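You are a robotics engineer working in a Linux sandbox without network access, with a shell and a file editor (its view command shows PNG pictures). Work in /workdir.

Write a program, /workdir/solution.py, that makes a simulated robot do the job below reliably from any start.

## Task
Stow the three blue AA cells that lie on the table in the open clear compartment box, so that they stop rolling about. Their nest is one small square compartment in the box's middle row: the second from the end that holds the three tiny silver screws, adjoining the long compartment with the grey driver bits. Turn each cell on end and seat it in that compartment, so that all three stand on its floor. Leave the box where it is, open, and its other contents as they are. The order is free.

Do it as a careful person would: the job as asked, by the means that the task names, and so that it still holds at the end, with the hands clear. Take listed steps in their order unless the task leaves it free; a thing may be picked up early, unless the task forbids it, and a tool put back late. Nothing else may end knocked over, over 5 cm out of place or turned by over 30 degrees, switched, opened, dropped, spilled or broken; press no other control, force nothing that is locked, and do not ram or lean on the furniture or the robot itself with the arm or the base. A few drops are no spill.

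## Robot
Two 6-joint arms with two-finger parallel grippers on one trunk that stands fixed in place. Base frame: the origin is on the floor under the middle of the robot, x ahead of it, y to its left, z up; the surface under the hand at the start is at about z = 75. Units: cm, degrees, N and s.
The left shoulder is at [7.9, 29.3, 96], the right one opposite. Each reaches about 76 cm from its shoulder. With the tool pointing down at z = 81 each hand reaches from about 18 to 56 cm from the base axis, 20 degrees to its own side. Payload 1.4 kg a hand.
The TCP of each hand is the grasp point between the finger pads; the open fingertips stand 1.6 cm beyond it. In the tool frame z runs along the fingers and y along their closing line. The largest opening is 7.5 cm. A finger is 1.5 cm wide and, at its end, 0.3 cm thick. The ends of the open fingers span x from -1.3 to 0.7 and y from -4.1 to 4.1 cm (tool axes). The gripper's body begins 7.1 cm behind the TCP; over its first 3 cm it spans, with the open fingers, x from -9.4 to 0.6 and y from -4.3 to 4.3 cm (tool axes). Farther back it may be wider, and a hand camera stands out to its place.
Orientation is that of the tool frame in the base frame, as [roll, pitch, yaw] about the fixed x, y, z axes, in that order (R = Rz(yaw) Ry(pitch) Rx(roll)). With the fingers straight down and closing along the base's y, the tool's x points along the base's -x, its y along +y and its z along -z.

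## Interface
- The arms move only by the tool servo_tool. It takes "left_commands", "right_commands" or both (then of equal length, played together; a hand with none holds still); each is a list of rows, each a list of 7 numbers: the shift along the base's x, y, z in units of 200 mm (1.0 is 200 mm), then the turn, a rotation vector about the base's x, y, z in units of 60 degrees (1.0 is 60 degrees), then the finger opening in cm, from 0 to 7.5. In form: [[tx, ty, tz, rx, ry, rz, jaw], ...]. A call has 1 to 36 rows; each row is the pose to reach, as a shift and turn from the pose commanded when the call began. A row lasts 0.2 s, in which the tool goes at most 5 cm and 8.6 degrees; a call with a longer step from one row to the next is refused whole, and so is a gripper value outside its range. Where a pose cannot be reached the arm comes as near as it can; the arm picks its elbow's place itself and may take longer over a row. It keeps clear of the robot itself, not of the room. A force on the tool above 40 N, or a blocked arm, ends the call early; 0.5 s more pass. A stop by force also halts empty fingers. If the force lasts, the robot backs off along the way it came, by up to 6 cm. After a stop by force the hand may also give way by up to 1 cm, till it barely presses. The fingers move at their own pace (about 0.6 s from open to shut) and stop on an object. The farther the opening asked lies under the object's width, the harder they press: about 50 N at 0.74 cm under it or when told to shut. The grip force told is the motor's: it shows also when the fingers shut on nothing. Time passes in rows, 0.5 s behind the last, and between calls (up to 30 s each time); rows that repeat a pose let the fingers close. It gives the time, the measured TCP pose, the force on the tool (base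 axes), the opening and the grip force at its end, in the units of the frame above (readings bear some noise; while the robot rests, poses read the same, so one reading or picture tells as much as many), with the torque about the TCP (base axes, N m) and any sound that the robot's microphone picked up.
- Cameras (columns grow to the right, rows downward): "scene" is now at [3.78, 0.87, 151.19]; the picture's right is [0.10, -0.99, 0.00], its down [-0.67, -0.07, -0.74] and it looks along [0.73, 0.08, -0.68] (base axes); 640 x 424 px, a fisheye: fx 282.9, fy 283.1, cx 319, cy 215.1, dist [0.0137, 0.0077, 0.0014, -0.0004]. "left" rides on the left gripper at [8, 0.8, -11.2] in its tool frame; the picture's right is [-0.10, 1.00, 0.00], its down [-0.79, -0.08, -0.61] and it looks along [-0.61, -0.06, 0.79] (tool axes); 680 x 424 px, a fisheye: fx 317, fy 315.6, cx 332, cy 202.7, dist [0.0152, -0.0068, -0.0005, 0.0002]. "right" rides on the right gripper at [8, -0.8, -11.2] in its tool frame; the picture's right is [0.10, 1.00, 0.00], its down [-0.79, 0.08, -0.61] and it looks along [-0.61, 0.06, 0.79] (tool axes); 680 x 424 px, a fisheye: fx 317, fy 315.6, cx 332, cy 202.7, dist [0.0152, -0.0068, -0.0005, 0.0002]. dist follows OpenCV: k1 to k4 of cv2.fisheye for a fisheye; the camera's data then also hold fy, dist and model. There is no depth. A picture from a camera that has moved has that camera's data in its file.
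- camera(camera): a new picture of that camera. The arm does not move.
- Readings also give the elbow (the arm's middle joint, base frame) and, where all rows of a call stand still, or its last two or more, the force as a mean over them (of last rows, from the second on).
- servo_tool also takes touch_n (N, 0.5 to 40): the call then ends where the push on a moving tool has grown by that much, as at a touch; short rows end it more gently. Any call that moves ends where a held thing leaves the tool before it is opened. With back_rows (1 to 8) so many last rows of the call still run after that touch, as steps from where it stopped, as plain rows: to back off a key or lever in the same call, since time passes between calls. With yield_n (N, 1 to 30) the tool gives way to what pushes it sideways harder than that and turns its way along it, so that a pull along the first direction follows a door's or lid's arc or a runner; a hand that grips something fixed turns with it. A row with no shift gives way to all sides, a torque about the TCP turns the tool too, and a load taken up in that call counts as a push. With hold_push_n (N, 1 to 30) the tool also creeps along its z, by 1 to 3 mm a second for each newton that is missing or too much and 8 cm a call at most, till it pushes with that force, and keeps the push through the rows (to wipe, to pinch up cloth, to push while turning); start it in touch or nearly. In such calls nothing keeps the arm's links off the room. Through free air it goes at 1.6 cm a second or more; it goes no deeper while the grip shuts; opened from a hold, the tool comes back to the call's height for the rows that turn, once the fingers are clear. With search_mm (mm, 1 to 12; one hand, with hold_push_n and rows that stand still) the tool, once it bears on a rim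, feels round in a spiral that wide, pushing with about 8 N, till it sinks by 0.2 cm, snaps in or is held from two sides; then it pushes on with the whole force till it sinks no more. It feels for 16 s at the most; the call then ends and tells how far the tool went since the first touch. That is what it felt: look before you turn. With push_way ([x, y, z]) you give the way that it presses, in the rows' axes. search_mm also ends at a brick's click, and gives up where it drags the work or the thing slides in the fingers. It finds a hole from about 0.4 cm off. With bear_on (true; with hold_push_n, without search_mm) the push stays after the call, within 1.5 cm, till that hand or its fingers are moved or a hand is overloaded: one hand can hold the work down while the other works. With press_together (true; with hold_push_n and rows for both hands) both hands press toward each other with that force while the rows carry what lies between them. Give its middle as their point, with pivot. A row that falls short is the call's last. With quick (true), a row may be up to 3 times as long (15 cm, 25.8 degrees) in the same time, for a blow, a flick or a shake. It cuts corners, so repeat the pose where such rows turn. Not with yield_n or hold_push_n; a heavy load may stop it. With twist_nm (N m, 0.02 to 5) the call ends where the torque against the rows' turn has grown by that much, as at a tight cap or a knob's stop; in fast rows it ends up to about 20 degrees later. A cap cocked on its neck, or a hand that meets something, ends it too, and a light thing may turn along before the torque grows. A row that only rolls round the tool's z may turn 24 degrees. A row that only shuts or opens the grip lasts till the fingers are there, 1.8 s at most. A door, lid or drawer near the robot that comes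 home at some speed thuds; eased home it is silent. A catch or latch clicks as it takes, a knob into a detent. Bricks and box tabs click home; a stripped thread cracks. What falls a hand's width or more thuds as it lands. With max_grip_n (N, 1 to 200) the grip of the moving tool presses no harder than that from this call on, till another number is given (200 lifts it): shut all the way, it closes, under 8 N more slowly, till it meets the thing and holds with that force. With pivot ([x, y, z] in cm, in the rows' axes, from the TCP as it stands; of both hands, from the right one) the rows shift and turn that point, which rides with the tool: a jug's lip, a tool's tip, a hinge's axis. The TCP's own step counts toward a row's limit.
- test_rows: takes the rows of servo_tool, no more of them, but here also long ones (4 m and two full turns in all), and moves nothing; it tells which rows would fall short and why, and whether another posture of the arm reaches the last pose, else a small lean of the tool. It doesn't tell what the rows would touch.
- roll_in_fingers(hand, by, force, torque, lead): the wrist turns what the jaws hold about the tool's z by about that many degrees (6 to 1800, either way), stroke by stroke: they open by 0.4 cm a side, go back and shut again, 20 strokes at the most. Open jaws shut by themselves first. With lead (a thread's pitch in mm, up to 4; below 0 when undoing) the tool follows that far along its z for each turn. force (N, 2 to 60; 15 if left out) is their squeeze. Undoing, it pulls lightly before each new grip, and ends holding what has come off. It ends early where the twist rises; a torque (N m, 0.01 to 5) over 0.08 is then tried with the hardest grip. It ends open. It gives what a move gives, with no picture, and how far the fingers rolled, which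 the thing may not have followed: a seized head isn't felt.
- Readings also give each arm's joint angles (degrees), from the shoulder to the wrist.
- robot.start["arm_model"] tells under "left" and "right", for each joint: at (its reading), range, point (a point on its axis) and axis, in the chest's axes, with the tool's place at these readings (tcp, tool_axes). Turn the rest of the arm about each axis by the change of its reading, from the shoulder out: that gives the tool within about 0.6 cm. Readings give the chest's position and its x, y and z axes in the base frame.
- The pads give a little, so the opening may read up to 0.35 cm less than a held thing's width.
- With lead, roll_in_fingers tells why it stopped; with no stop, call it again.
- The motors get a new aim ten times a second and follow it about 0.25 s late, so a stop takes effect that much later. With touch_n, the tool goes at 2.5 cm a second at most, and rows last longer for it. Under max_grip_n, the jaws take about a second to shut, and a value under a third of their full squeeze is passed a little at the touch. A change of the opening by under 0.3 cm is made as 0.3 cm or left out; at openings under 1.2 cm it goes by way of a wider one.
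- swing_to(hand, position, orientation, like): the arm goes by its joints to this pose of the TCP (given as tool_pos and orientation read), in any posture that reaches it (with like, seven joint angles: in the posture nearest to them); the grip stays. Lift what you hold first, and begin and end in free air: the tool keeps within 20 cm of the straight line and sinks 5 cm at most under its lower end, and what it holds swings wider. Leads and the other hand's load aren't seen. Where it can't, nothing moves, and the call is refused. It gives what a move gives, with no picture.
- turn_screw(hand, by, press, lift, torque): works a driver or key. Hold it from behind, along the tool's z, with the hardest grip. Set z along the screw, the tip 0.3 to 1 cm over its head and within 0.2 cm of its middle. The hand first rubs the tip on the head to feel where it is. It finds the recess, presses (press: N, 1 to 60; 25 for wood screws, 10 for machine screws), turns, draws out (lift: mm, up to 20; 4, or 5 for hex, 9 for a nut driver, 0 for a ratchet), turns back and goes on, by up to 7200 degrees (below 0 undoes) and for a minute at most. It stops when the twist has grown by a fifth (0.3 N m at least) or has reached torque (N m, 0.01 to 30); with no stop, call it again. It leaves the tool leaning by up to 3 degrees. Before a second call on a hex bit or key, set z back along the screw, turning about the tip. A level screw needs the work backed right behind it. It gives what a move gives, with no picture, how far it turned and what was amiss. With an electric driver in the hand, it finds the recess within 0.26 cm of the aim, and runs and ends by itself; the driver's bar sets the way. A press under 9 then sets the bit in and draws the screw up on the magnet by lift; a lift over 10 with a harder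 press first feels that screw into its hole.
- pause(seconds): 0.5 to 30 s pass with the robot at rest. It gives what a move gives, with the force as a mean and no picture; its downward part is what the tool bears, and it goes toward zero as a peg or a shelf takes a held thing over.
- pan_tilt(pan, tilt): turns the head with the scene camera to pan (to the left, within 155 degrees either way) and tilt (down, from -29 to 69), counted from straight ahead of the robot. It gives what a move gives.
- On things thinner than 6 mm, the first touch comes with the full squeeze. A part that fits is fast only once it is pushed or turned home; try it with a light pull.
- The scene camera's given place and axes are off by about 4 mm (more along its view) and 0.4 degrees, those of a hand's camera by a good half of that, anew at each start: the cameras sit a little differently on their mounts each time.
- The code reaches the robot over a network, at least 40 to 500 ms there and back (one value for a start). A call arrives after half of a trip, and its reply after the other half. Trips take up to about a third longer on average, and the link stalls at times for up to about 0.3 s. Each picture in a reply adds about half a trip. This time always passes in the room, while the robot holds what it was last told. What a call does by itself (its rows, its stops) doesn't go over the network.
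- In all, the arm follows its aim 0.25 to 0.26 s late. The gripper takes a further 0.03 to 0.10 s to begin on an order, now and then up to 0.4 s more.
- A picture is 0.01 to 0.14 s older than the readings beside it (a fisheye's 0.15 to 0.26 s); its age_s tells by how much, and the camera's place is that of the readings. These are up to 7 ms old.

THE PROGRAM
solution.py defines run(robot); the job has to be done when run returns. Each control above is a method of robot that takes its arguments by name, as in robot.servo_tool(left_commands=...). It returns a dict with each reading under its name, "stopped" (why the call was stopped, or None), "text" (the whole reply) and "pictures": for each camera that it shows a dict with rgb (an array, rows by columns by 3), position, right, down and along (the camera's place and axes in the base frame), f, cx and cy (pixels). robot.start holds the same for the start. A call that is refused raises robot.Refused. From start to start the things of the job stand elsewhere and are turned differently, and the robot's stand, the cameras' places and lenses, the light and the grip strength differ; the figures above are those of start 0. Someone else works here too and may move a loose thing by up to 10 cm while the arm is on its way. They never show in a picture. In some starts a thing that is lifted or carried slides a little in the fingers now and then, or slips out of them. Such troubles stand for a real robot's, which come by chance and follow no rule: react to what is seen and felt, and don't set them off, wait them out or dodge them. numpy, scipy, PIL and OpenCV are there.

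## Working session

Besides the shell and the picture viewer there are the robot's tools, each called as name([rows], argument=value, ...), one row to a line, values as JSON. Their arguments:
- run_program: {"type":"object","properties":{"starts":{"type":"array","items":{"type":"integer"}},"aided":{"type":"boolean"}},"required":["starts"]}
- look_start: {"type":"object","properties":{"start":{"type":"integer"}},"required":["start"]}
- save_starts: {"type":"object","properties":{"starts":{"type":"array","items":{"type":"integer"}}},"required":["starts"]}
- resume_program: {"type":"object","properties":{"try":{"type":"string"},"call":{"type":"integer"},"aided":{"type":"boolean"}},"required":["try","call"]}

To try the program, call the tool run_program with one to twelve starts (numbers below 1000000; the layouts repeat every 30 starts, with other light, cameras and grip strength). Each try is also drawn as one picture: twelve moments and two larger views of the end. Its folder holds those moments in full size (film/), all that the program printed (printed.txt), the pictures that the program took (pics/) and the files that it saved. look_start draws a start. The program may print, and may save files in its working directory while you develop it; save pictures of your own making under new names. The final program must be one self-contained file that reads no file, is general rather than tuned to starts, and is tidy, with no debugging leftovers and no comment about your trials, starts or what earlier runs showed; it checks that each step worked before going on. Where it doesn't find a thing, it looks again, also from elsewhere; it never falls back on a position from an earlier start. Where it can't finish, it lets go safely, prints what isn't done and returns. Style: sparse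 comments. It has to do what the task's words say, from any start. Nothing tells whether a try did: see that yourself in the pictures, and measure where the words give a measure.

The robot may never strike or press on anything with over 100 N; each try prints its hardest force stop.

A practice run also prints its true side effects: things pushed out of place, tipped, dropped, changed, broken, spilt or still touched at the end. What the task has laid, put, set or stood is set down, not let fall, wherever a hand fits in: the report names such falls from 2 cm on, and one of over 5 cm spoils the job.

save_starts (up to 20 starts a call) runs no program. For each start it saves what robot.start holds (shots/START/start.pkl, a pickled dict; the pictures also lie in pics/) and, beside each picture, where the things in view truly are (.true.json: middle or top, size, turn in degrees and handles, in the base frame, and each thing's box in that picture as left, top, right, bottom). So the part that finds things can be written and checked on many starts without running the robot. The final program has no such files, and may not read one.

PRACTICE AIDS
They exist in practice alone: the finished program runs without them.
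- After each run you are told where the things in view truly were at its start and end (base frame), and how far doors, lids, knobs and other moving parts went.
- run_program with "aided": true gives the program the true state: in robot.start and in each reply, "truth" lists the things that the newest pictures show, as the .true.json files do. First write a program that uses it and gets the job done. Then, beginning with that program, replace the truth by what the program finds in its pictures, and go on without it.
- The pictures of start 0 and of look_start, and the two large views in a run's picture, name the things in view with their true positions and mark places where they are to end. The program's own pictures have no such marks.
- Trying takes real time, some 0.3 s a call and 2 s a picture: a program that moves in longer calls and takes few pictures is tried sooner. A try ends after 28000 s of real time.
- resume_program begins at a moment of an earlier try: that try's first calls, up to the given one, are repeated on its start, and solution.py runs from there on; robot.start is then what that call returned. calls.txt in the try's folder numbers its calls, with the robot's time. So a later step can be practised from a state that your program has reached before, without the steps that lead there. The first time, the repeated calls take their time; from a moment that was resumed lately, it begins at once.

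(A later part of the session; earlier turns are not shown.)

```bash
cd /workdir; cat > solution.py <<'E'
import numpy as np, pickle, time
from scipy.spatial.transform import Rotation as Rot

def run(robot):
    print([a for a in dir(robot) if not a.startswith('_')])
    st = robot.start
    cmd = {h: [np.array(st[h+'_tool_pos'], float), Rot.from_euler('xyz', st[h+'_orientation'], degrees=True)] for h in ('left','right')}
    log=[]
    def move(h, p, R, jaw=7.5, hold=1, **kw):
        p0, R0 = cmd[h]
        d = np.array(p)-p0; rv = (R*R0.inv()).as_rotvec(degrees=True)
        n = int(max(np.linalg.norm(d)/3, np.linalg.norm(rv)/7))+1
        rows = [[*(d*k/n/20), *(rv*k/n/60), jaw] for k in range(1,n+1)]
        rows += [rows[-1]]*hold
        t=time.time()
        r = robot.servo_tool(**{h+'_commands': [[float(v) for v in x] for x in rows]}, **kw)
        cmd[h] = [np.array(p,float), R]
        print('>>', h, p, R.as_euler('xyz',degrees=True).round(1), time.time()-t, list(r['pictures']))
        log.append(r)
        return r
    def ori(yaw=0, pitch=0):
        return Rot.from_euler('z', yaw, degrees=True)*Rot.from_euler('y', -pitch, degrees=True)*Rot.from_euler('y',180,degrees=True)
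    r = move('left', [30,35,97], ori())
    print(r['text']); print(r.keys())
    r = move('right', [46,-6.6,92], ori(20))
    print(r['text'])
    r = robot.camera(camera='right'); log.append(r); print(r['text'])
    r = move('right', [48,-6.6,85], ori(20))
    print(r['text'])
    r = robot.camera(camera='right'); log.append(r)
    r = move('right', [48,-6.6,85], ori(0), jaw=1.4,hold=4)
    print(r['text'])
    r = robot.camera(camera='right'); log.append(r)
    r = move('right', [48,-6.6,86], ori(0,-30), jaw=7.5,hold=4)
    r = robot.camera(camera='right'); log.append(r)
    r = move('right', [48,-6.6,86], ori(45,40), jaw=7.5,hold=4)
    r = robot.camera(camera='right'); log.append(r)
    r = move('right', [42,-2,95], ori(0,0), jaw=1.4,hold=4)
    r = move('left', [42,14,95], ori(-90,20), jaw=7.5,hold=4)
    r = robot.camera(camera='left'); log.append(r)
    r = robot.camera(camera='scene'); log.append(r)
    pickle.dump(log, open('log.pkl','wb'))
E
```

```text
(no output)
```

run_program(starts=[0], aided=true)

```text
start 0: the program ran to its end; ended at 21 s after 15 calls; force stops 0; side effects: none; picture: runs/003_start0/film.png
truly, at the start (base frame, cm): aa battery middle [39.0, 33.8, 75.7], turned 122.0 degrees; spare compartment top [48.0, -6.6, 75.2], turned 90.0 degrees; aa battery middle [50.1, -25.8, 75.7], turned 69.0 degrees; aa battery middle [49.6, 17.4, 75.7], turned -69.0 degrees; nylon wing screw middle [40.7, 7.8, 75.5], turned -90.0 degrees; nylon wing screw middle [40.5, 6.9, 75.5], turned 90.0 degrees; nylon wing screw middle [40.7, 6.0, 75.5], turned -90.0 degrees; nylon wing screw middle [40.5, 5.1, 75.5], turned 90.0 degrees; steel bolt middle [40.8, 3.7, 75.4], turned 89.0 degrees; bit holder middle [40.9, -5.1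, 75.6], turned 88.0 degrees; brass bolt middle [41.1, 2.8, 75.4], turned -88.0 degrees; steel bolt middle [40.7, 2.2, 75.4], turned 94.0 degrees; flat driver bit middle [42.1, -7.4, 75.5], turned -90.0 degrees; cross driver bit middle [42.1, -6.4, 75.5], turned -92.0 degrees; steel bolt middle [40.5, 1.1, 75.4], turned -83.0 degrees; steel bolt middle [40.8, 0.7, 75.4], turned 96.0 degrees
truly, at the end (base frame, cm): aa battery middle [39.0, 33.8, 75.7], turned 122.0 degrees; spare compartment top [48.0, -6.6, 75.2], turned 90.0 degrees; aa battery middle [50.1, -25.8, 75.7], turned 69.0 degrees; aa battery middle [49.6, 17.4, 75.7], turned -69.0 degrees; black screw middle [40.0, -2.2, 75.5], turned 44.0 degrees; bit holder middle [40.9, -5.1, 75.6], turned 88.0 degrees; black screw middle [42.4, -0.7, 75.5], turned 83.0 degrees; steel bolt middle [40.8, 0.7, 75.4], turned 96.0 degrees; cross driver bit middle [42.1, -6.4, 75.5], turned -92.0 degrees; steel bolt middle [40.5, 1.1, 75.4], turned -83.0 degrees; hex nut middle [41.2, 12.0, 75.4], turned 176.0 degrees; flat driver bit middle [42.1, -7.4, 75.5], turned -90.0 degrees; steel bolt middle [40.7, 2.2, 75.4], turned 94.0 degrees; hex nut middle [39.6, 11.6, 75.4], turned 130.0 degrees; hex nut middle [41.2, 10.3, 75.4], turned 153.0 degrees; compartment box middle [46.8, 0.0, 76.9], turned 90.0 degrees
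ng: 7.49
right_finger_force: 0.2
right_joint angles: [30.0, 52.9, 0.0, 38.6, 87.6, 89.8, 13.4]
right_elbow: [26.01, -18.47, 111.89]
right hand out of reach, approached as far as the arm can: row 6 (row 6: joint 4 at its end (1 is at the shoulder); short by 2.6 cm and 3.0 degrees)
right joints allow a turn about the tool's z of: [100.0, -130.0]
chest position: [0.01, 0.01, 96.01]
chest axes: [[1.0, 0.0, 0.0], [0.0, 1.0, 0.0], [0.0, 0.0, 1.0]]
head pan, tilt: [5.9, 42.5]
taken
>> right [48, -6.6, 85] [-180.    0. -160.] 0.4415876865386963 []
time_s: 5.4
left_tool_pos: [30.16, 34.95, 96.82]
left_orientation: [179.9, -0.2, -179.7]
left_wrist_force: [3.4, 0.3, 1.4]
left_wrist_torque: [0.02, -0.03, 0.05]
left_opening: 7.49
left_finger_force: 0.1
left_joint angles: [-9.8, 4.1, 0.0, 103.1, 73.0, 90.1, -9.5]
left_elbow: [9.8, 30.69, 122.3]
right_tool_pos: [45.54, -7.2, 86.23]
right_orientation: [179.6, 1.2, -163.4]
right_wrist_force: [3.4, 1.8, 1.4]
right_wrist_torque: [0.01, 0.06, 0.01]
right_opening: 7.49
right_finger_force: 0.0
right_joint angles: [28.7, 57.2, 0.0, 46.5, 75.1, 89.8, 12.2]
right_elbow: [27.21, -18.4, 110.31]
right joints allow a turn about the tool's z of: [110.0, -130.0]
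chest position: [0.01, 0.01, 96.01]
chest axes: [[1.0, 0.0, 0.0], [0.0, 1.0, 0.0], [0.0, 0.0, 1.0]]
head pan, tilt: [5.9, 42.5]
>> right [48, -6.6, 85] [180.   0. 180.] 0.6165742874145508 []
time_s: 7.5
left_tool_pos: [30.15, 34.95, 96.82]
left_orientation: [179.9, -0.2, -179.7]
left_wrist_force: [2.8, 0.4, 0.9]
left_mean force: [3.49, 0.33, 0.84]
left_wrist_torque: [-0.02, -0.05, 0.05]
left_opening: 7.49
left_finger_force: 0.2
left_joint angles: [-9.8, 4.1, 0.0, 103.1, 73.0, 90.1, -9.5]
left_elbow: [9.8, 30.69, 122.3]
right_tool_pos: [45.31, -7.33, 84.98]
right_orientation: [-179.7, -0.4, 177.4]
right_wrist_force: [1.2, 1.5, -0.5]
right_mean force: [2.57, 1.54, -1.0]
right_wrist_torque: [0.01, -0.02, 0.07]
right_opening: 1.44
right_finger_force: 0.1
right_joint angles: [27.2, 57.1, 0.0, 49.8, 73.6, 90.0, 29.9]
right_elbow: [27.5, -18.91, 110.3]
right joints allow a turn about the tool's z of: [90.0, -150.0]
chest position: [0.01, 0.01, 96.01]
chest axes: [[1.0, 0.0, 0.0], [0.0, 1.0, 0.0], [0.0, 0.0, 1.0]]
head pan, tilt: [5.9, 42.5]
>> right [48, -6.6, 86] [180. -30. 180.] 0.5459961891174316 []
>> right [48, -6.6, 86] [-180.   40. -135.] 1.3579282760620117 []
>> right [42, -2, 95] [180.   0. 180.] 1.082362174987793 []
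>> left [42, 14, 95] [180.  20.  90.] 1.2895047664642334 []
```

```bash
cd /workdir; ls -R runs/003_start0; head -70 runs/003_start0/printed.txt; cat runs/003_start0/calls.txt
```

```text
runs/003_start0:
calls.txt
film
film.png
log.pkl
pics
printed.txt
solution.py

runs/003_start0/film:
00_0s.png
01_0s.png
02_5s.png
03_5s.png
04_13s.png
05_13s.png
06_20s.png
07_20s.png
08_21s.png
09_21s.png
10_21s.png
11_21s.png

runs/003_start0/pics:
000_left.json
000_left.png
000_right.json
000_right.png
000_scene.json
000_scene.png
003_right.json
003_right.png
006_right.json
006_right.png
008_right.json
008_right.png
010_right.json
010_right.png
013_right.json
013_right.png
017_left.json
017_left.png
018_scene.json
018_scene.png
['Refused', 'start']
>> left [30, 35, 97] [180.   0. 180.] 0.7893049716949463 []
time_s: 2.2
left_tool_pos: [30.18, 34.93, 96.82]
left_orientation: [179.9, -0.2, -179.7]
left_wrist_force: [4.5, 0.4, 1.3]
left_wrist_torque: [0.0, -0.02, 0.06]
left_opening: 7.49
left_finger_force: 0.1
left_joint angles: [-9.8, 4.2, 0.0, 103.1, 73.0, 90.1, -9.5]
left_elbow: [9.9, 30.68, 122.28]
right_tool_pos: [31.68, -10.14, 96.94]
right_orientation: [179.5, -0.1, -179.8]
right_wrist_force: [0.0, -0.2, 0.8]
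right_wrist_torque: [0.0, 0.01, -0.01]
right_opening: 7.49
right_finger_force: 0.0
right_joint angles: [33.2, 19.3, 0.0, 84.3, 76.2, 89.6, 33.0]
right_elbow: [15.01, -24.11, 120.9]
left joints allow a turn about the tool's z of: [110.0, -130.0]
chest position: [0.01, 0.01, 96.01]
chest axes: [[1.0, 0.0, 0.0], [0.0, 1.0, 0.0], [0.0, 0.0, 1.0]]
head pan, tilt: [5.9, 42.5]
dict_keys(['stopped', 'text', 'time_s', 'left_tool_pos', 'left_orientation', 'left_wrist_force', 'left_wrist_torque', 'left_opening', 'left_finger_force', 'left_joint angles', 'left_elbow', 'right_tool_pos', 'right_orientation', 'right_wrist_force', 'right_wrist_torque', 'right_opening', 'right_finger_force', 'right_joint angles', 'right_elbow', "left joints allow a turn about the tool's z of", 'chest position', 'chest axes', 'head pan, tilt', 'truth', 'pictures'])
>> right [46, -6.6, 92] [-180.    0. -160.] 0.5735321044921875 []
time_s: 3.9
left_tool_pos: [30.16, 34.95, 96.82]
left_orientation: [179.9, -0.2, -179.7]
left_wrist_force: [2.8, 0.6, 1.2]
left_wrist_torque: [0.01, -0.02, 0.02]
left_opening: 7.49
left_finger_force: 0.1
left_joint angles: [-9.8, 4.1, 0.0, 103.1, 73.0, 90.1, -9.5]
left_elbow: [9.8, 30.69, 122.3]
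right_tool_pos: [43.45, -7.18, 93.21]
right_orientation: [179.6, 0.9, -163.5]
right_wrist_force: [-6.7, -3.4, -2.6]
right_wrist_torque: [0.0, -0.03, -0.05]
right_opening: 7.49
right_finger_force: 0.2
right_joint angles: [30.0, 52.9, 0.0, 38.6, 87.6, 89.8, 13.4]
right_elbow: [26.01, -18.47, 111.89]
right hand out of reach, approached as far as the arm can: row 6 (row 6: joint 4 at its end (1 is at the shoulder); short by 2.6 cm and 3.0 degrees)
right joints allow a turn about the tool's z of: [100.0, -130.0]
chest position: [0.01, 0.01, 96.01]
chest axes: [[1.0, 0.0, 0.0], [0.0, 1.0, 0.0], [0.0, 0.0, 1.0]]
head pan, tilt: [5.9, 42.5]
taken
>> right [48, -6.6, 85] [-180.    0. -160.] 0.4415876865386963 []
time_s: 5.4
left_tool_pos: [30.16, 34.95, 96.82]
left_orientation: [179.9, -0.2, -179.7]
left_wrist_force: [3.4, 0.3, 1.4]
left_wrist_torque: [0.02, -0.03, 0.05]
left_opening: 7.49
left_finger_force: 0.1
left_joint angles: [-9.8, 4.1, 0.0, 103.1, 73.0, 90.1, -9.5]
left_elbow: [9.8, 30.69, 122.3]
right_tool_pos: [45.54, -7.2, 86.23]
right_orientation: [179.6, 1.2, -163.4]
right_wrist_force: [3.4, 1.8, 1.4]
right_wrist_torque: [0.01, 0.06, 0.01]
right_opening: 7.49
right_finger_force: 0.0
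right_joint angles: [28.7, 57.2, 0.0, 46.5, 75.1, 89.8, 12.2]
right_elbow: [27.21, -18.4, 110.31]
right joints allow a turn about the tool's z of: [110.0, -130.0]
chest position: [0.01, 0.01, 96.01]
chest axes: [[1.0, 0.0, 0.0], [0.0, 1.0, 0.0], [0.0, 0.0, 1.0]]
head pan, tilt: [5.9, 42.5]
1 2.2 s servo_tool
2 3.9 s servo_tool
3 4.0 s camera
4 5.4 s servo_tool
5 5.5 s camera
6 7.5 s servo_tool
7 7.5 s camera
8 9.0 s servo_tool
9 9.1 s camera
10 12.9 s servo_tool
11 12.9 s camera
12 16.1 s servo_tool
13 20.3 s servo_tool
14 20.5 s camera
15 20.6 s camera
```

View /workdir/runs/003_start0/film.png

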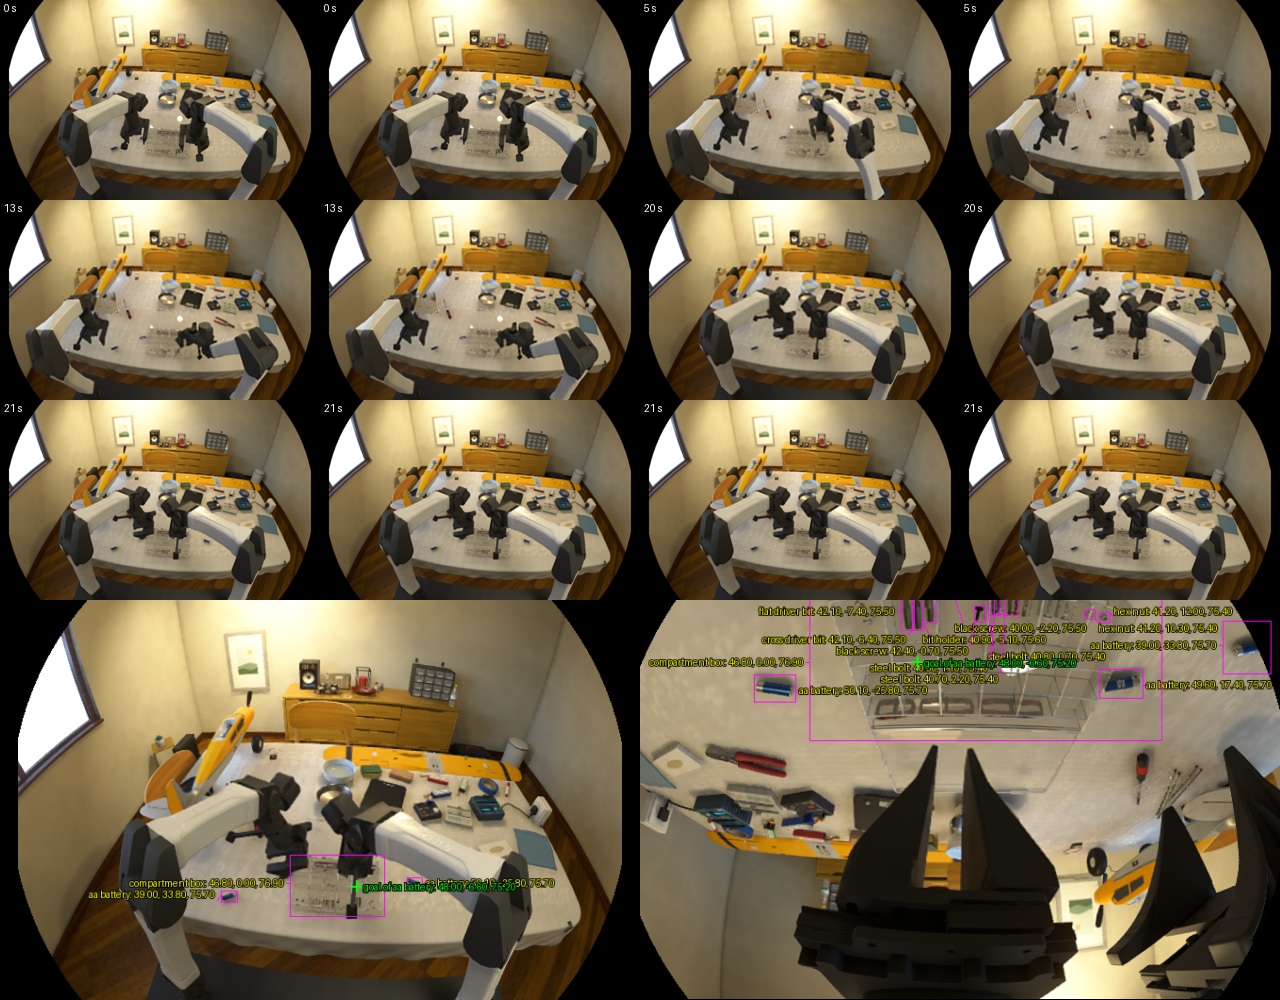

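```bash
cd /workdir; cat > mont.py <<'E'
import cv2,sys,numpy as np
def mont(files,out,cols=2,scale=1.0,crop=None,rot=False):
    ims=[]
    for f in files:
        im=cv2.imread(f) if isinstance(f,str) else f
        if crop: im=im[crop[1]:crop[3],crop[0]:crop[2]]
        if rot: im=im[::-1,::-1].copy()
        im=cv2.resize(im,None,fx=scale,fy=scale,interpolation=cv2.INTER_CUBIC)
        if isinstance(f,str): cv2.putText(im,f.split('/')[-1][:-4],(3,14),0,0.5,(0,255,255),1)
        ims.append(im)
    H=max(i.shape[0] for i in ims);W=max(i.shape[1] for i in ims)
    rows=(len(ims)+cols-1)//cols
    M=np.zeros((rows*H,cols*W,3),np.uint8)
    for k,i in enumerate(ims): M[k//cols*H:k//cols*H+i.shape[0],k%cols*W:k%cols*W+i.shape[1]]=i
    cv2.imwrite(out,M)
if __name__=='__main__':
    mont(sys.argv[3:],'/tmp/v.png',int(sys.argv[1]),float(sys.argv[2]))
E
python3 mont.py 2 1.4 runs/003_start0/pics/{003_right,006_right,008_right,010_right,013_right,017_left}.png
```

```text
(no output)
```

View /tmp/v.png

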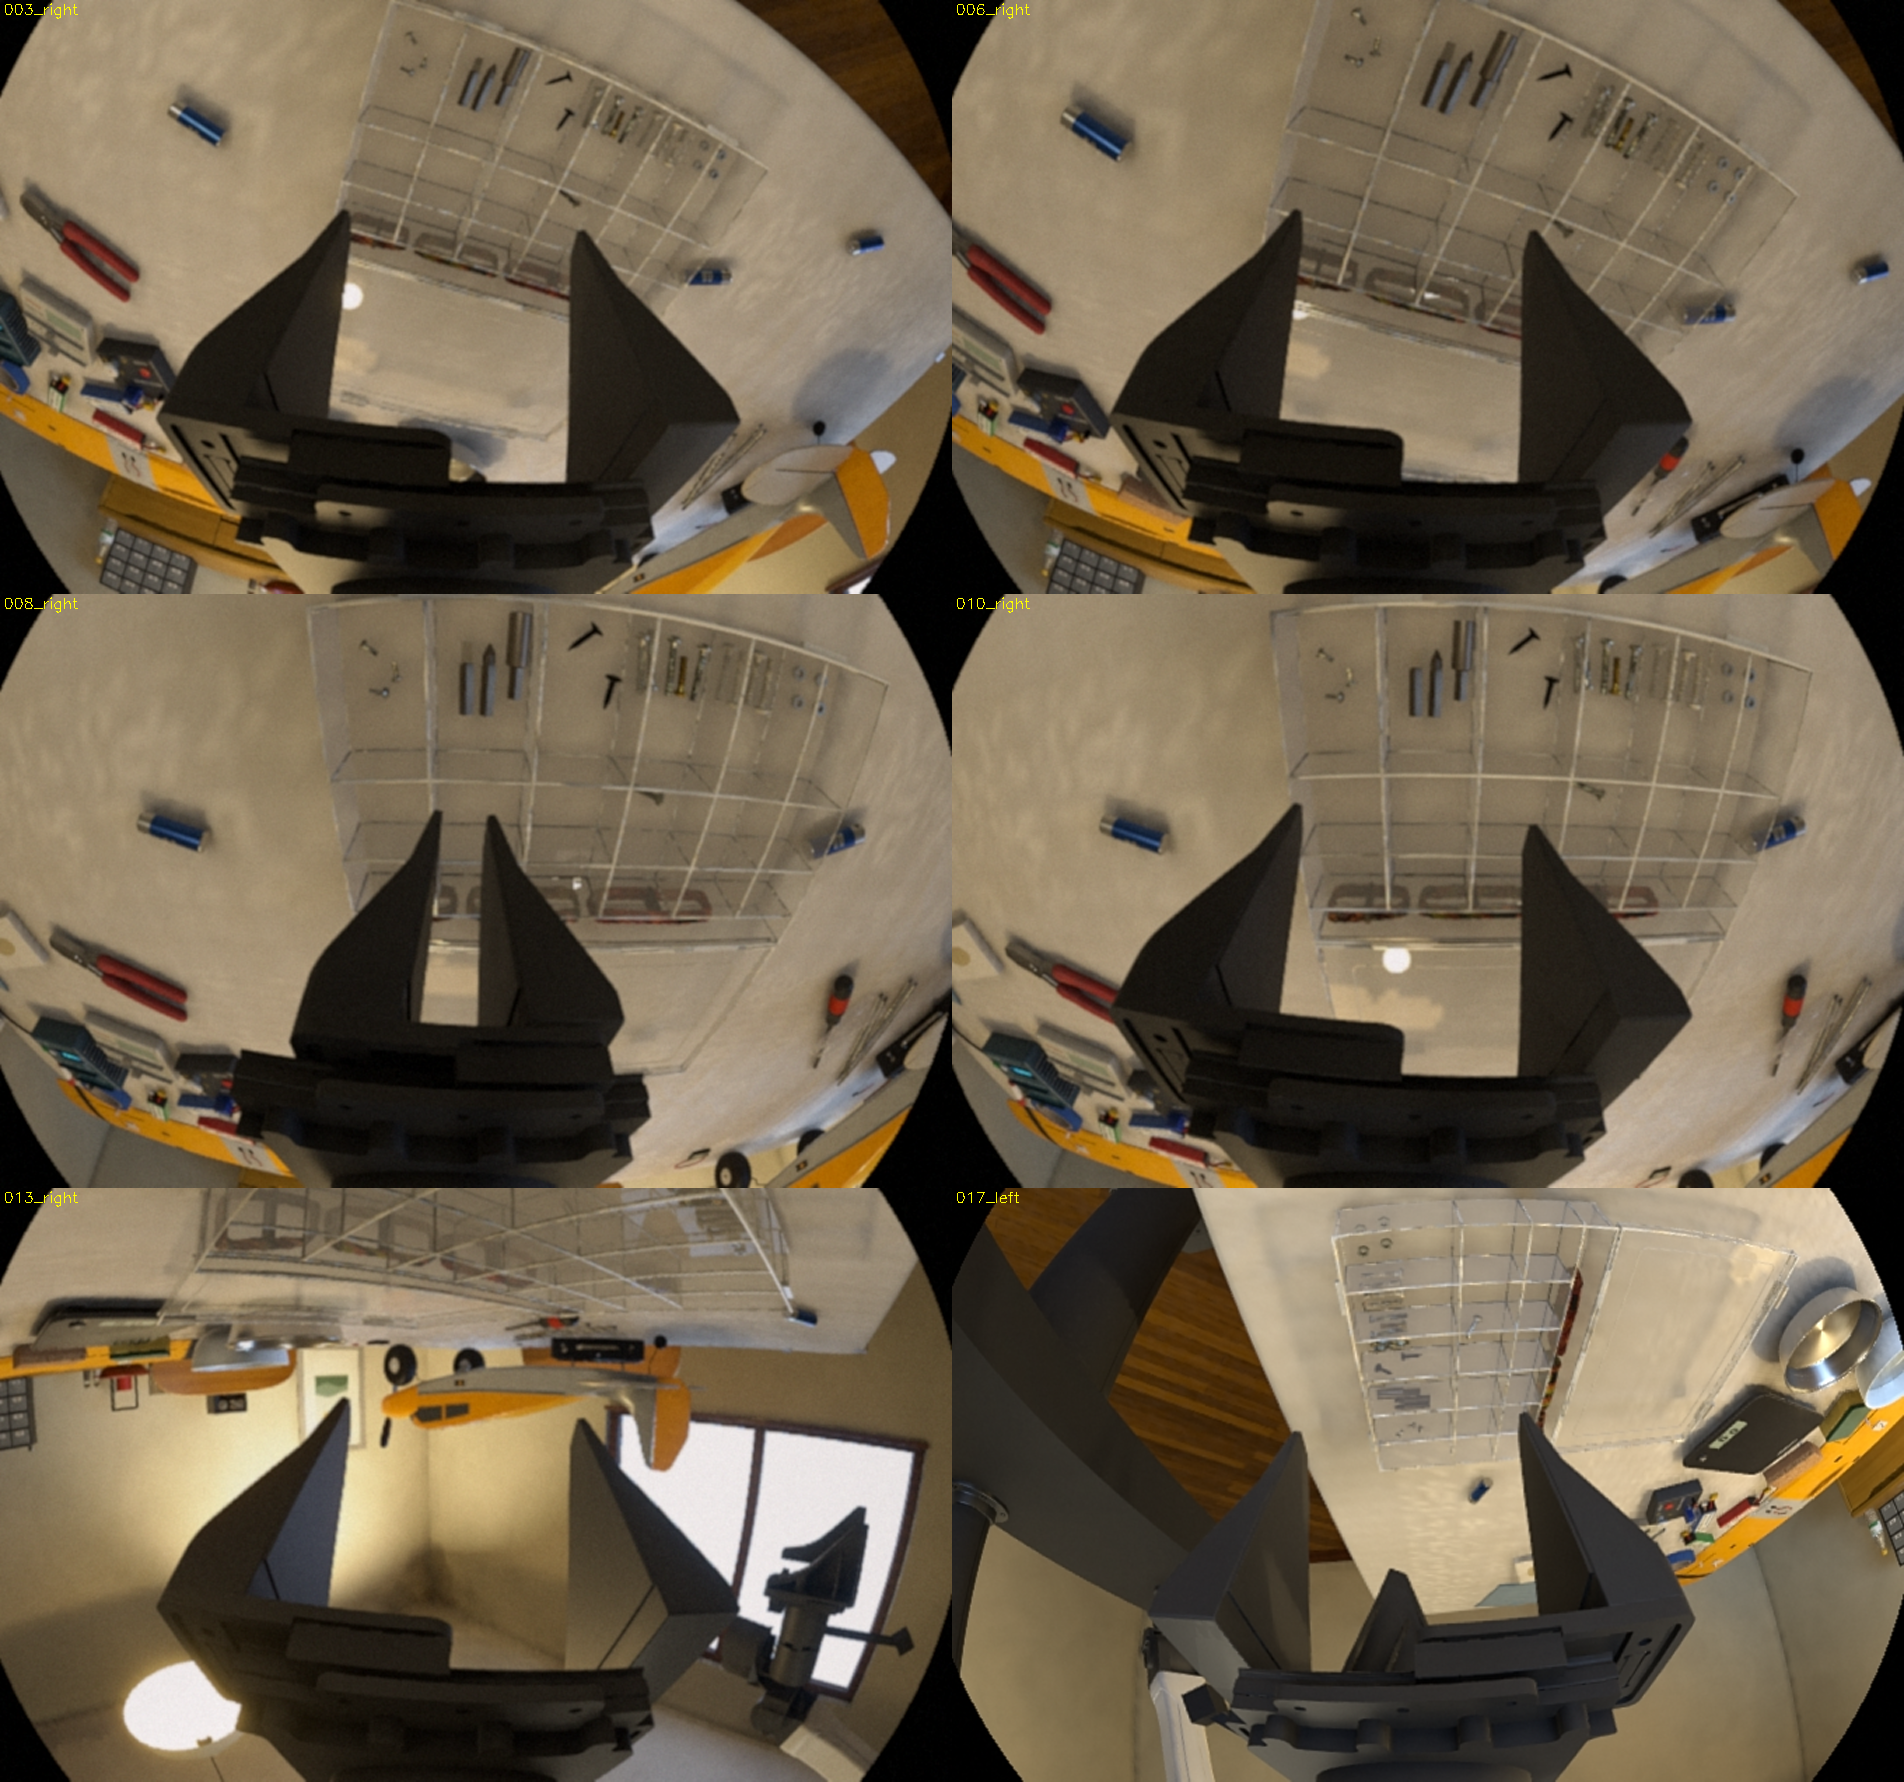

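```bash
cd /workdir; python3 -c "
from mont import *
mont(['runs/003_start0/pics/010_right.png'],'/tmp/v.png',1,3.5,(200,0,640,300))
mont(['runs/003_start0/pics/013_right.png'],'/tmp/v2.png',1,6,(520,210,680,410))
"
```

```text
(no output)
```

View /tmp/v.png

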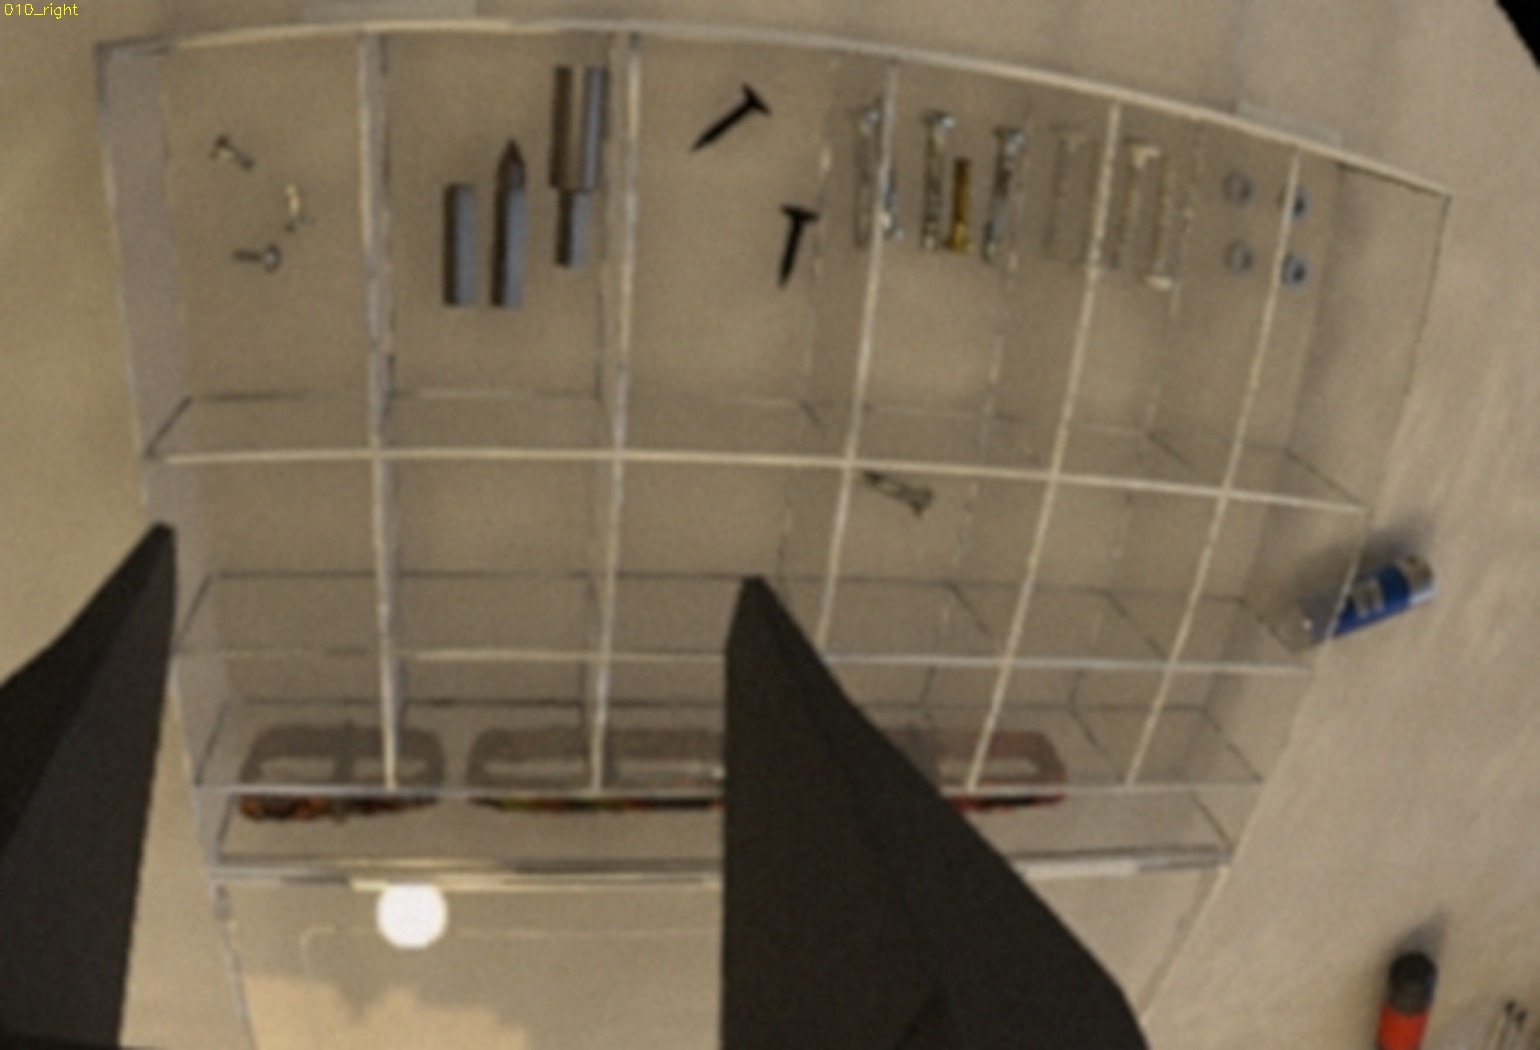

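View /tmp/v2.png

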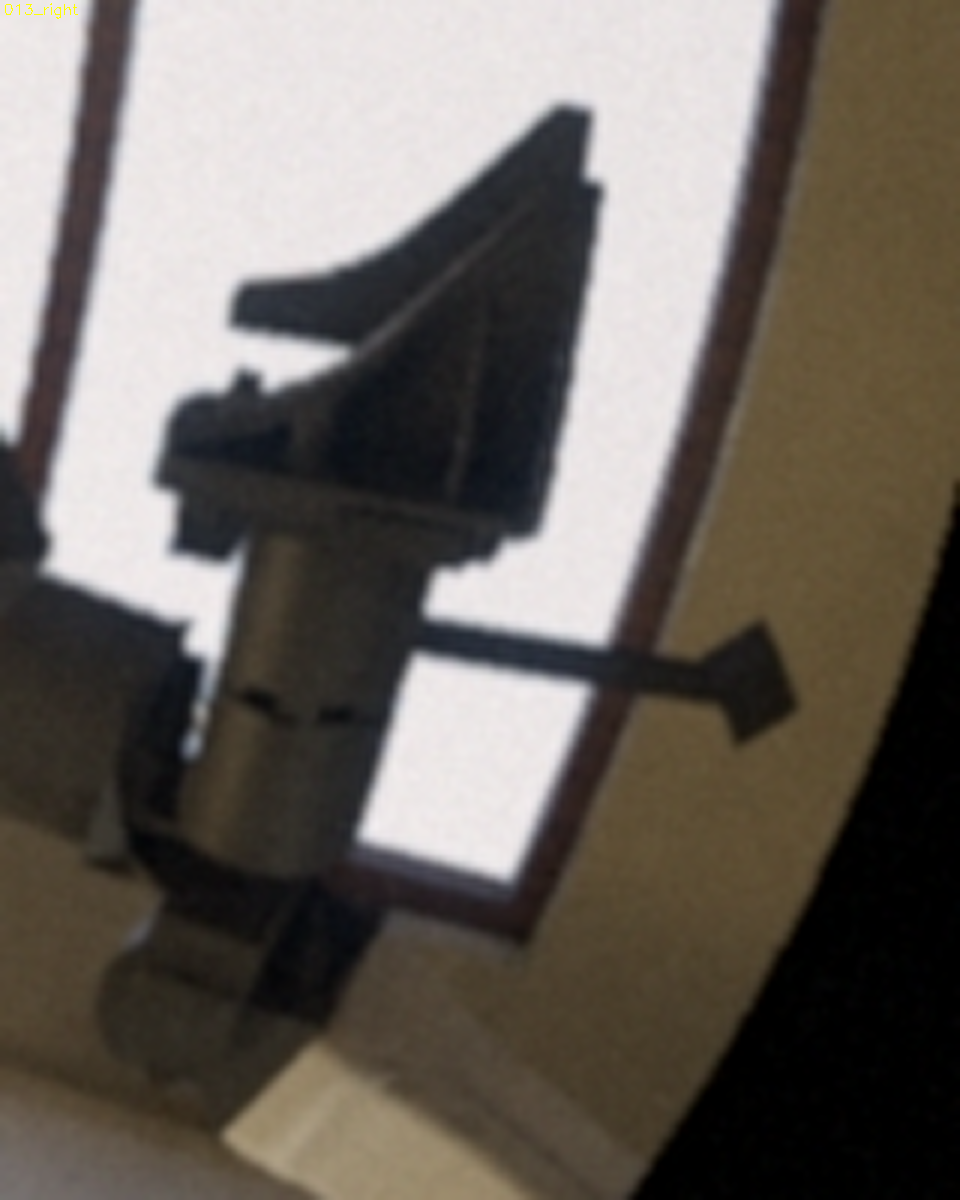

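```bash
cd /workdir; cat > kin.py <<'E'
import numpy as np, pickle
from scipy.spatial.transform import Rotation as Rot
def rot(v): return Rot.from_rotvec(v).as_matrix()
def ori(yaw=0,tilt=0):
    return (Rot.from_euler('z',yaw,degrees=True)*Rot.from_euler('y',180-tilt,degrees=True)).as_matrix()
J=[0,1,3,4,5,6]
class Kin:
    def __init__(s,st,h):
        m=st['arm_model'][h]; C=np.array(st['chest axes']).T; c=np.array(st['chest position'])
        s.at=np.array(m['at'])[J]; s.rng=np.array(m['range'])[J]
        s.pt=np.array(m['point'])[J]@C.T+c; s.ax=np.array(m['axis'])[J]@C.T
        s.ax/=np.linalg.norm(s.ax,axis=1)[:,None]
        s.p=C@np.array(m['tcp'])+c; s.R=Rot.from_matrix(C@np.array(m['tool_axes']).T).as_matrix()
    def fk(s,q,full=False):
        R=np.eye(3);t=np.zeros(3);ax=[];pt=[]
        Rs=rot(s.ax*np.radians(q-s.at)[:,None])
        for i in range(6):
            ax.append(R@s.ax[i]);pt.append(R@s.pt[i]+t)
            t=t+R@(s.pt[i]-Rs[i]@s.pt[i]);R=R@Rs[i]
        if full: return R@s.p+t,R@s.R,np.array(ax),np.array(pt)
        return R@s.p+t,R@s.R
    def ik(s,p,R,q=None,margin=2):
        q=s.at.copy() if q is None else q.copy()
        for it in range(60):
            pp,RR,ax,pt=s.fk(q,True)
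            e=np.r_[p-pp,20*Rot.from_matrix(R@RR.T).as_rotvec()]
            if np.linalg.norm(e)<0.01: break
            Jm=np.vstack([np.cross(ax,pp-pt).T,20*ax.T])
            dq=np.degrees(np.linalg.solve(Jm.T@Jm+0.5*np.eye(6),Jm.T@e))
            dq*=min(1,20/np.abs(dq).max())
            q=np.clip(q+dq,s.rng[:,0]+margin,s.rng[:,1]-margin)
        return q,np.linalg.norm(e)
if __name__=='__main__':
    st=pickle.load(open('shots/0/start.pkl','rb'))
    log=pickle.load(open('runs/003_start0/log.pkl','rb'))
    for h in ('left','right'):
        k=Kin(st,h)
        for r in log:
            if h+'_tool_pos' not in r: continue
            q=np.array(r[h+'_joint angles'])[J]
            p,R=k.fk(q)
            print(h,q,(p-r[h+'_tool_pos']).round(2),Rot.from_matrix(R@Rot.from_euler('xyz',r[h+'_orientation'],degrees=True).as_matrix().T).as_rotvec(degrees=True).round(2))
    print([ (k) for k in log[2].keys()])
    k=Kin(st,'right')
    for tgt in ([52.9,-11.6,80.6],[52.9,-11.6,86],[52.9,-6.6,86],[42.9,-16.6,86]):
        print(tgt)
        for yaw in range(-90,136,15):
            line=''
            for tilt in range(-50,51,10):
                q,e=k.ik(np.array(tgt),ori(yaw,tilt))
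                m=min((q-k.rng[:,0]).min(),(k.rng[:,1]-q).min())
                line+='%4d'%m if e<0.05 else '   .'
            print('%4d'%yaw,line)
E
python3 kin.py
```

```text
left [ -9.8   4.2 103.1  73.   90.1  -9.5] [ 0.    0.02 -0.04] [-0.05  0.11 -0.01]
left [ -9.8   4.1 103.1  73.   90.1  -9.5] [ 0.02 -0.01 -0.  ] [-0.04  0.01 -0.01]
left [ -9.8   4.1 103.1  73.   90.1  -9.5] [ 0.02 -0.01 -0.  ] [-0.04  0.01 -0.01]
left [ -9.8   4.1 103.1  73.   90.1  -9.5] [ 0.03 -0.01 -0.  ] [-0.04  0.01 -0.01]
left [ -9.8   4.1 103.1  73.   90.1  -9.5] [ 0.04  0.   -0.  ] [-0.04 -0.09 -0.01]
left [ -9.8   4.1 103.1  73.   90.1  -9.5] [ 0.05 -0.01  0.01] [-0.04 -0.09 -0.01]
left [ -9.8   4.1 103.2  73.   90.1  -9.6] [0.02 0.01 0.  ] [-0.05  0.01 -0.11]
left [ 21.8  22.7  82.9  66.3  72.  -66.4] [ 0.   -0.02  0.01] [ 0.01  0.09 -0.  ]
right [33.2 19.3 84.3 76.2 89.6 33. ] [ 0.02 -0.04  0.03] [-0.06 -0.05 -0.01]
right [30.  52.9 38.6 87.6 89.8 13.4] [-0.04  0.02 -0.01] [-0.02  0.07  0.09]
right [28.7 57.2 46.5 75.1 89.8 12.2] [ 0.01 -0.02 -0.01] [ 0.03  0.08 -0.11]
right [27.2 57.1 49.8 73.6 90.  29.9] [ 0.01  0.   -0.01] [ 0.05  0.03 -0.11]
right [26.3 66.6 29.6 88.5 87.6 29.5] [ 0.02 -0.01 -0.02] [-0.03  0.07  0.08]
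right [ 23.6  20.6 135.4 -38.9  70.9  -6.2] [0.01 0.04 0.03] [0.03 0.02 0.08]
right [ 41.2  24.4  81.8  54.7 105.4  41.6] [ 0.02 -0.04 -0.02] [-0.04  0.01 -0.03]
right [ 41.3  24.4  81.7  54.7 105.4  41.6] [0.01 0.03 0.02] [ 0.03 -0.06  0.07]
['stopped', 'text', 'taken', 'truth', 'pictures']
[52.9, -11.6, 80.6]
 -90   22  21  19  16  14  11   7   3   .   .   .
 -75   10  17  20  22  22  20  18  13   7   .   .
 -60    .   .   .   .  10  16  20  23  24  23  21
 -45    .   .   .   .   .  11  23  31  38  45  39
 -30    .   .   .   .   .   .  25  38  51  54  45
 -15    .   .   .   .   .   .  26  44  60  62  55
   0    .   .   .   .   .   .  28  48  66  72  63
  15    .   .   .   .   .   .  28  50  69  72  60
  30    .   .   .   .   .   .  28  50  69  72  61
  45    .   .   .   .   .   .  27  47  65  70  64
  60    .   .   .   .   .   .  26  43  59  61  54
  75    .   .   .   .   .   .  25  38  49  53  44
  90    .   .   .   .   .  12  22  30  36  42  39
 105    .   .   .   2  12  17  20  21  22  20  16
 120    .  21  23  24  23  21  17  12   3   .   .
 135   19  18  16  14  12   9   5   .   .   .   .
[52.9, -11.6, 86]
 -90   22  21  19  16  14  11   4   .   .   .   .
 -75    3   8  11  12  11   9   6   .   .   .   .
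 -60    .   .   .   .   .   3   9  12  13  13  11
 -45    .   .   .   .   .   .  11  21  29  35  39
 -30    .   .   .   .   .   .  13  28  41  53  45
 -15    .   .   .   .   .   .  15  34  50  62  55
   0    .   .   .   .   .   .  16  38  56  72  66
  15    .   .   .   .   .   .  16  40  59  76  63
  30    .   .   .   .   .   .  16  40  59  76  63
  45    .   .   .   .   .   .  16  38  55  70  66
  60    .   .   .   .   .   .  14  33  49  61  54
  75    .   .   .   .   .   .  13  27  39  50  44
  90    .   .   .   .   .   .  11  20  26  32  38
 105    .   .   .   .   .   4   8  10  11   9   6
 120   10  13  14  14  13  10   6   .   .   .   .
 135   19  18  16  14  12   9   3   .   .   .   .
[52.9, -6.6, 86]
 -90   13  13  12  10   8   5   .   .   .   .   .
 -75   10  12  12  10   6   .   .   .   .   .   .
 -60    .   .   .   .   .   .   .   .   .   .   .
 -45    .   .   .   .   .   .   .   8  17  23  28
 -30    .   .   .   .   .   .   .  19  32  44  43
 -15    .   .   .   .   .   .   .  27  43  59  52
   0    .   .   .   .   .   .   .  32  51  68  63
  15    .   .   .   .   .   .   .  35  55  74  70
  30    .   .   .   .   .   .   .  35  56  75  69
  45    .   .   .   .   .   .   .  33  54  72  70
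  60    .   .   .   .   .   .   .  30  48  64  58
  75    .   .   .   .   .   .   .  23  39  52  47
  90    .   .   .   .   .   .   .  15  26  35  40
 105    .   .   .   .   .   .   .   .   7  10  11
 120    .   .   .   .   .   .   .   .   .   .   .
 135    .   .  22  19  13   3   .   .   .   .   .
[42.9, -16.6, 86]
 -90   33  29  25  22  18  14   9   4   .   .   .
 -75   23  28  30  32  32  29  25  20  14   8   .
 -60    2  11  17  23  27  30  32  34  32  27  20
 -45    .   .   5  14  22  29  35  40  45  46  39
 -30    .   .   .   6  17  27  37  46  55  54  44
 -15    .   .   .   .  13  26  39  51  61  52  43
   0    .   .   .   .  10  26  40  54  58  47  37
  15    .   .   .   .   9  25  40  55  57  45  35
  30    .   .   .   .   9  25  40  55  57  46  35
  45    .   .   .   .  11  26  39  53  59  49  39
  60    .   .   .   .  14  27  38  49  61  54  46
  75    .   .   .   8  19  28  36  44  52  52  42
  90    .   .   9  17  23  29  34  38  42  40  36
 105    9  16  22  26  29  31  32  30  26  20  13
 120   31  34  35  32  28  24  19  14   9   2   .
 135   25  22  19  16  12   9   4   .   .   .   .
```

```bash
cd /workdir; cat > solution.py <<'E'
import numpy as np, pickle, time
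from scipy.spatial.transform import Rotation as Rot
def ori(yaw=0,tilt=0):
    return (Rot.from_euler('z',yaw,degrees=True)*Rot.from_euler('y',180-tilt,degrees=True))
def run(robot):
    st = robot.start
    tr = st['truth']
    print(tr if not isinstance(tr,list) else tr[:2])
    things = tr['things'] if isinstance(tr,dict) else tr
    G=np.array([t for t in things if t['name']=='spare compartment'][0]['top'])
    cells=[t for t in things if t['name']=='aa battery']
    cmd = {h: [np.array(st[h+'_tool_pos'], float), Rot.from_euler('xyz', st[h+'_orientation'], degrees=True)] for h in ('left','right')}
    log=[]; last=[st]
    def move(h, p, R, jaw=7.5, hold=1, quiet=False, **kw):
        p0, R0 = cmd[h]
        d = np.array(p)-p0; rv = (R*R0.inv()).as_rotvec(degrees=True)
        n = int(max(np.linalg.norm(d)/3, np.linalg.norm(rv)/7))+1
        rows = [[*(d*k/n/20), *(rv*k/n/60), jaw] for k in range(1,n+1)]
        rows += [rows[-1]]*hold
        r = robot.servo_tool(**{h+'_commands': [[float(v) for v in x] for x in rows]}, **kw)
        cmd[h] = [np.array(p,float), R]
        Rm=Rot.from_euler('xyz', r[h+'_orientation'], degrees=True)
        print('>>', h, np.round(p,2), 'err', (np.array(r[h+'_tool_pos'])-p).round(2), (Rm*R.inv()).as_rotvec(degrees=True).round(1), r[h+'_wrist_force'], r['stopped'], [l for l in r['text'].split('\n') if 'reach' in l])
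        last[0]=r
        return r
    def pic(h):
        robot.pause(seconds=0.5)
        r=robot.pause(seconds=0.5) if False else last[0]
        c=robot.camera(camera=h)
        log.append((h,c['pictures'][h],{k:v for k,v in r.items() if k not in('pictures','text')}))
    move('left',[25,40,97],ori())
    move('right',[22,-40,97],ori())
    last[0]=robot.pan_tilt(pan=0,tilt=60)
    pic('scene')
    for d,yaw,tilt in [((-6,2,20),20,10),((-6,2,14),20,10),((0,0,11),20,20),((0,0,11),-20,20),((0,0,7),-20,20),((0,0,7),0,20),((0,0,7),70,20),((0,0,11),70,20),((-8,-4,14),120,-30),((-15,0,8),120,-48),((-15,0,8),45,20),((-8,-12,8),45,40),((-6,2,14),20,10)]:
        move('right',G+d,ori(yaw,tilt),jaw=1.5); pic('right')
    P=G+[0,0,8]
    move('right',P,ori(0,20),jaw=1.5); pic('right')
    for ax in range(3):
        for s in [0.1]*4+[-0.1]*8+[0.1]*4:
            P=P+np.eye(3)[ax]*s
            move('right',P,ori(0,20),jaw=1.5)
            if abs(abs((P-G-[0,0,8])[ax])-0.4)<1e-3: pic('right')
    move('right',[22,-40,97],ori())
    for d,yaw,tilt in [((-8,12,20),-30,15),((-8,12,12),-30,15),((-6,16,10),-60,25),((-15,10,12),-30,0),((-15,10,8),-135,-48),((-15,10,12),-30,10),((-10,25,10),-60,40)]:
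        move('left',G+d,ori(yaw,tilt),jaw=1.5); pic('left')
    c=max(cells,key=lambda t:t['centre'][1])
    move('left',np.array(c['centre'])+[0,0,10],ori(c['yaw']%180-90,5)); pic('left')
    move('left',np.array(c['centre'])+[0,0,4],ori(c['yaw']%180-90,5)); pic('left')
    move('left',[30,20,95],ori(-30,10))
    move('right',[33,-6,92],ori(0,0),jaw=1.5)
    move('left',[33,8,90],ori(-90,45));pic('left')
    move('right',[33,-6,92],ori(90,0),jaw=1.5);pic('left')
    pickle.dump(log, open('log.pkl','wb'))
E
```

```text
(no output)
```

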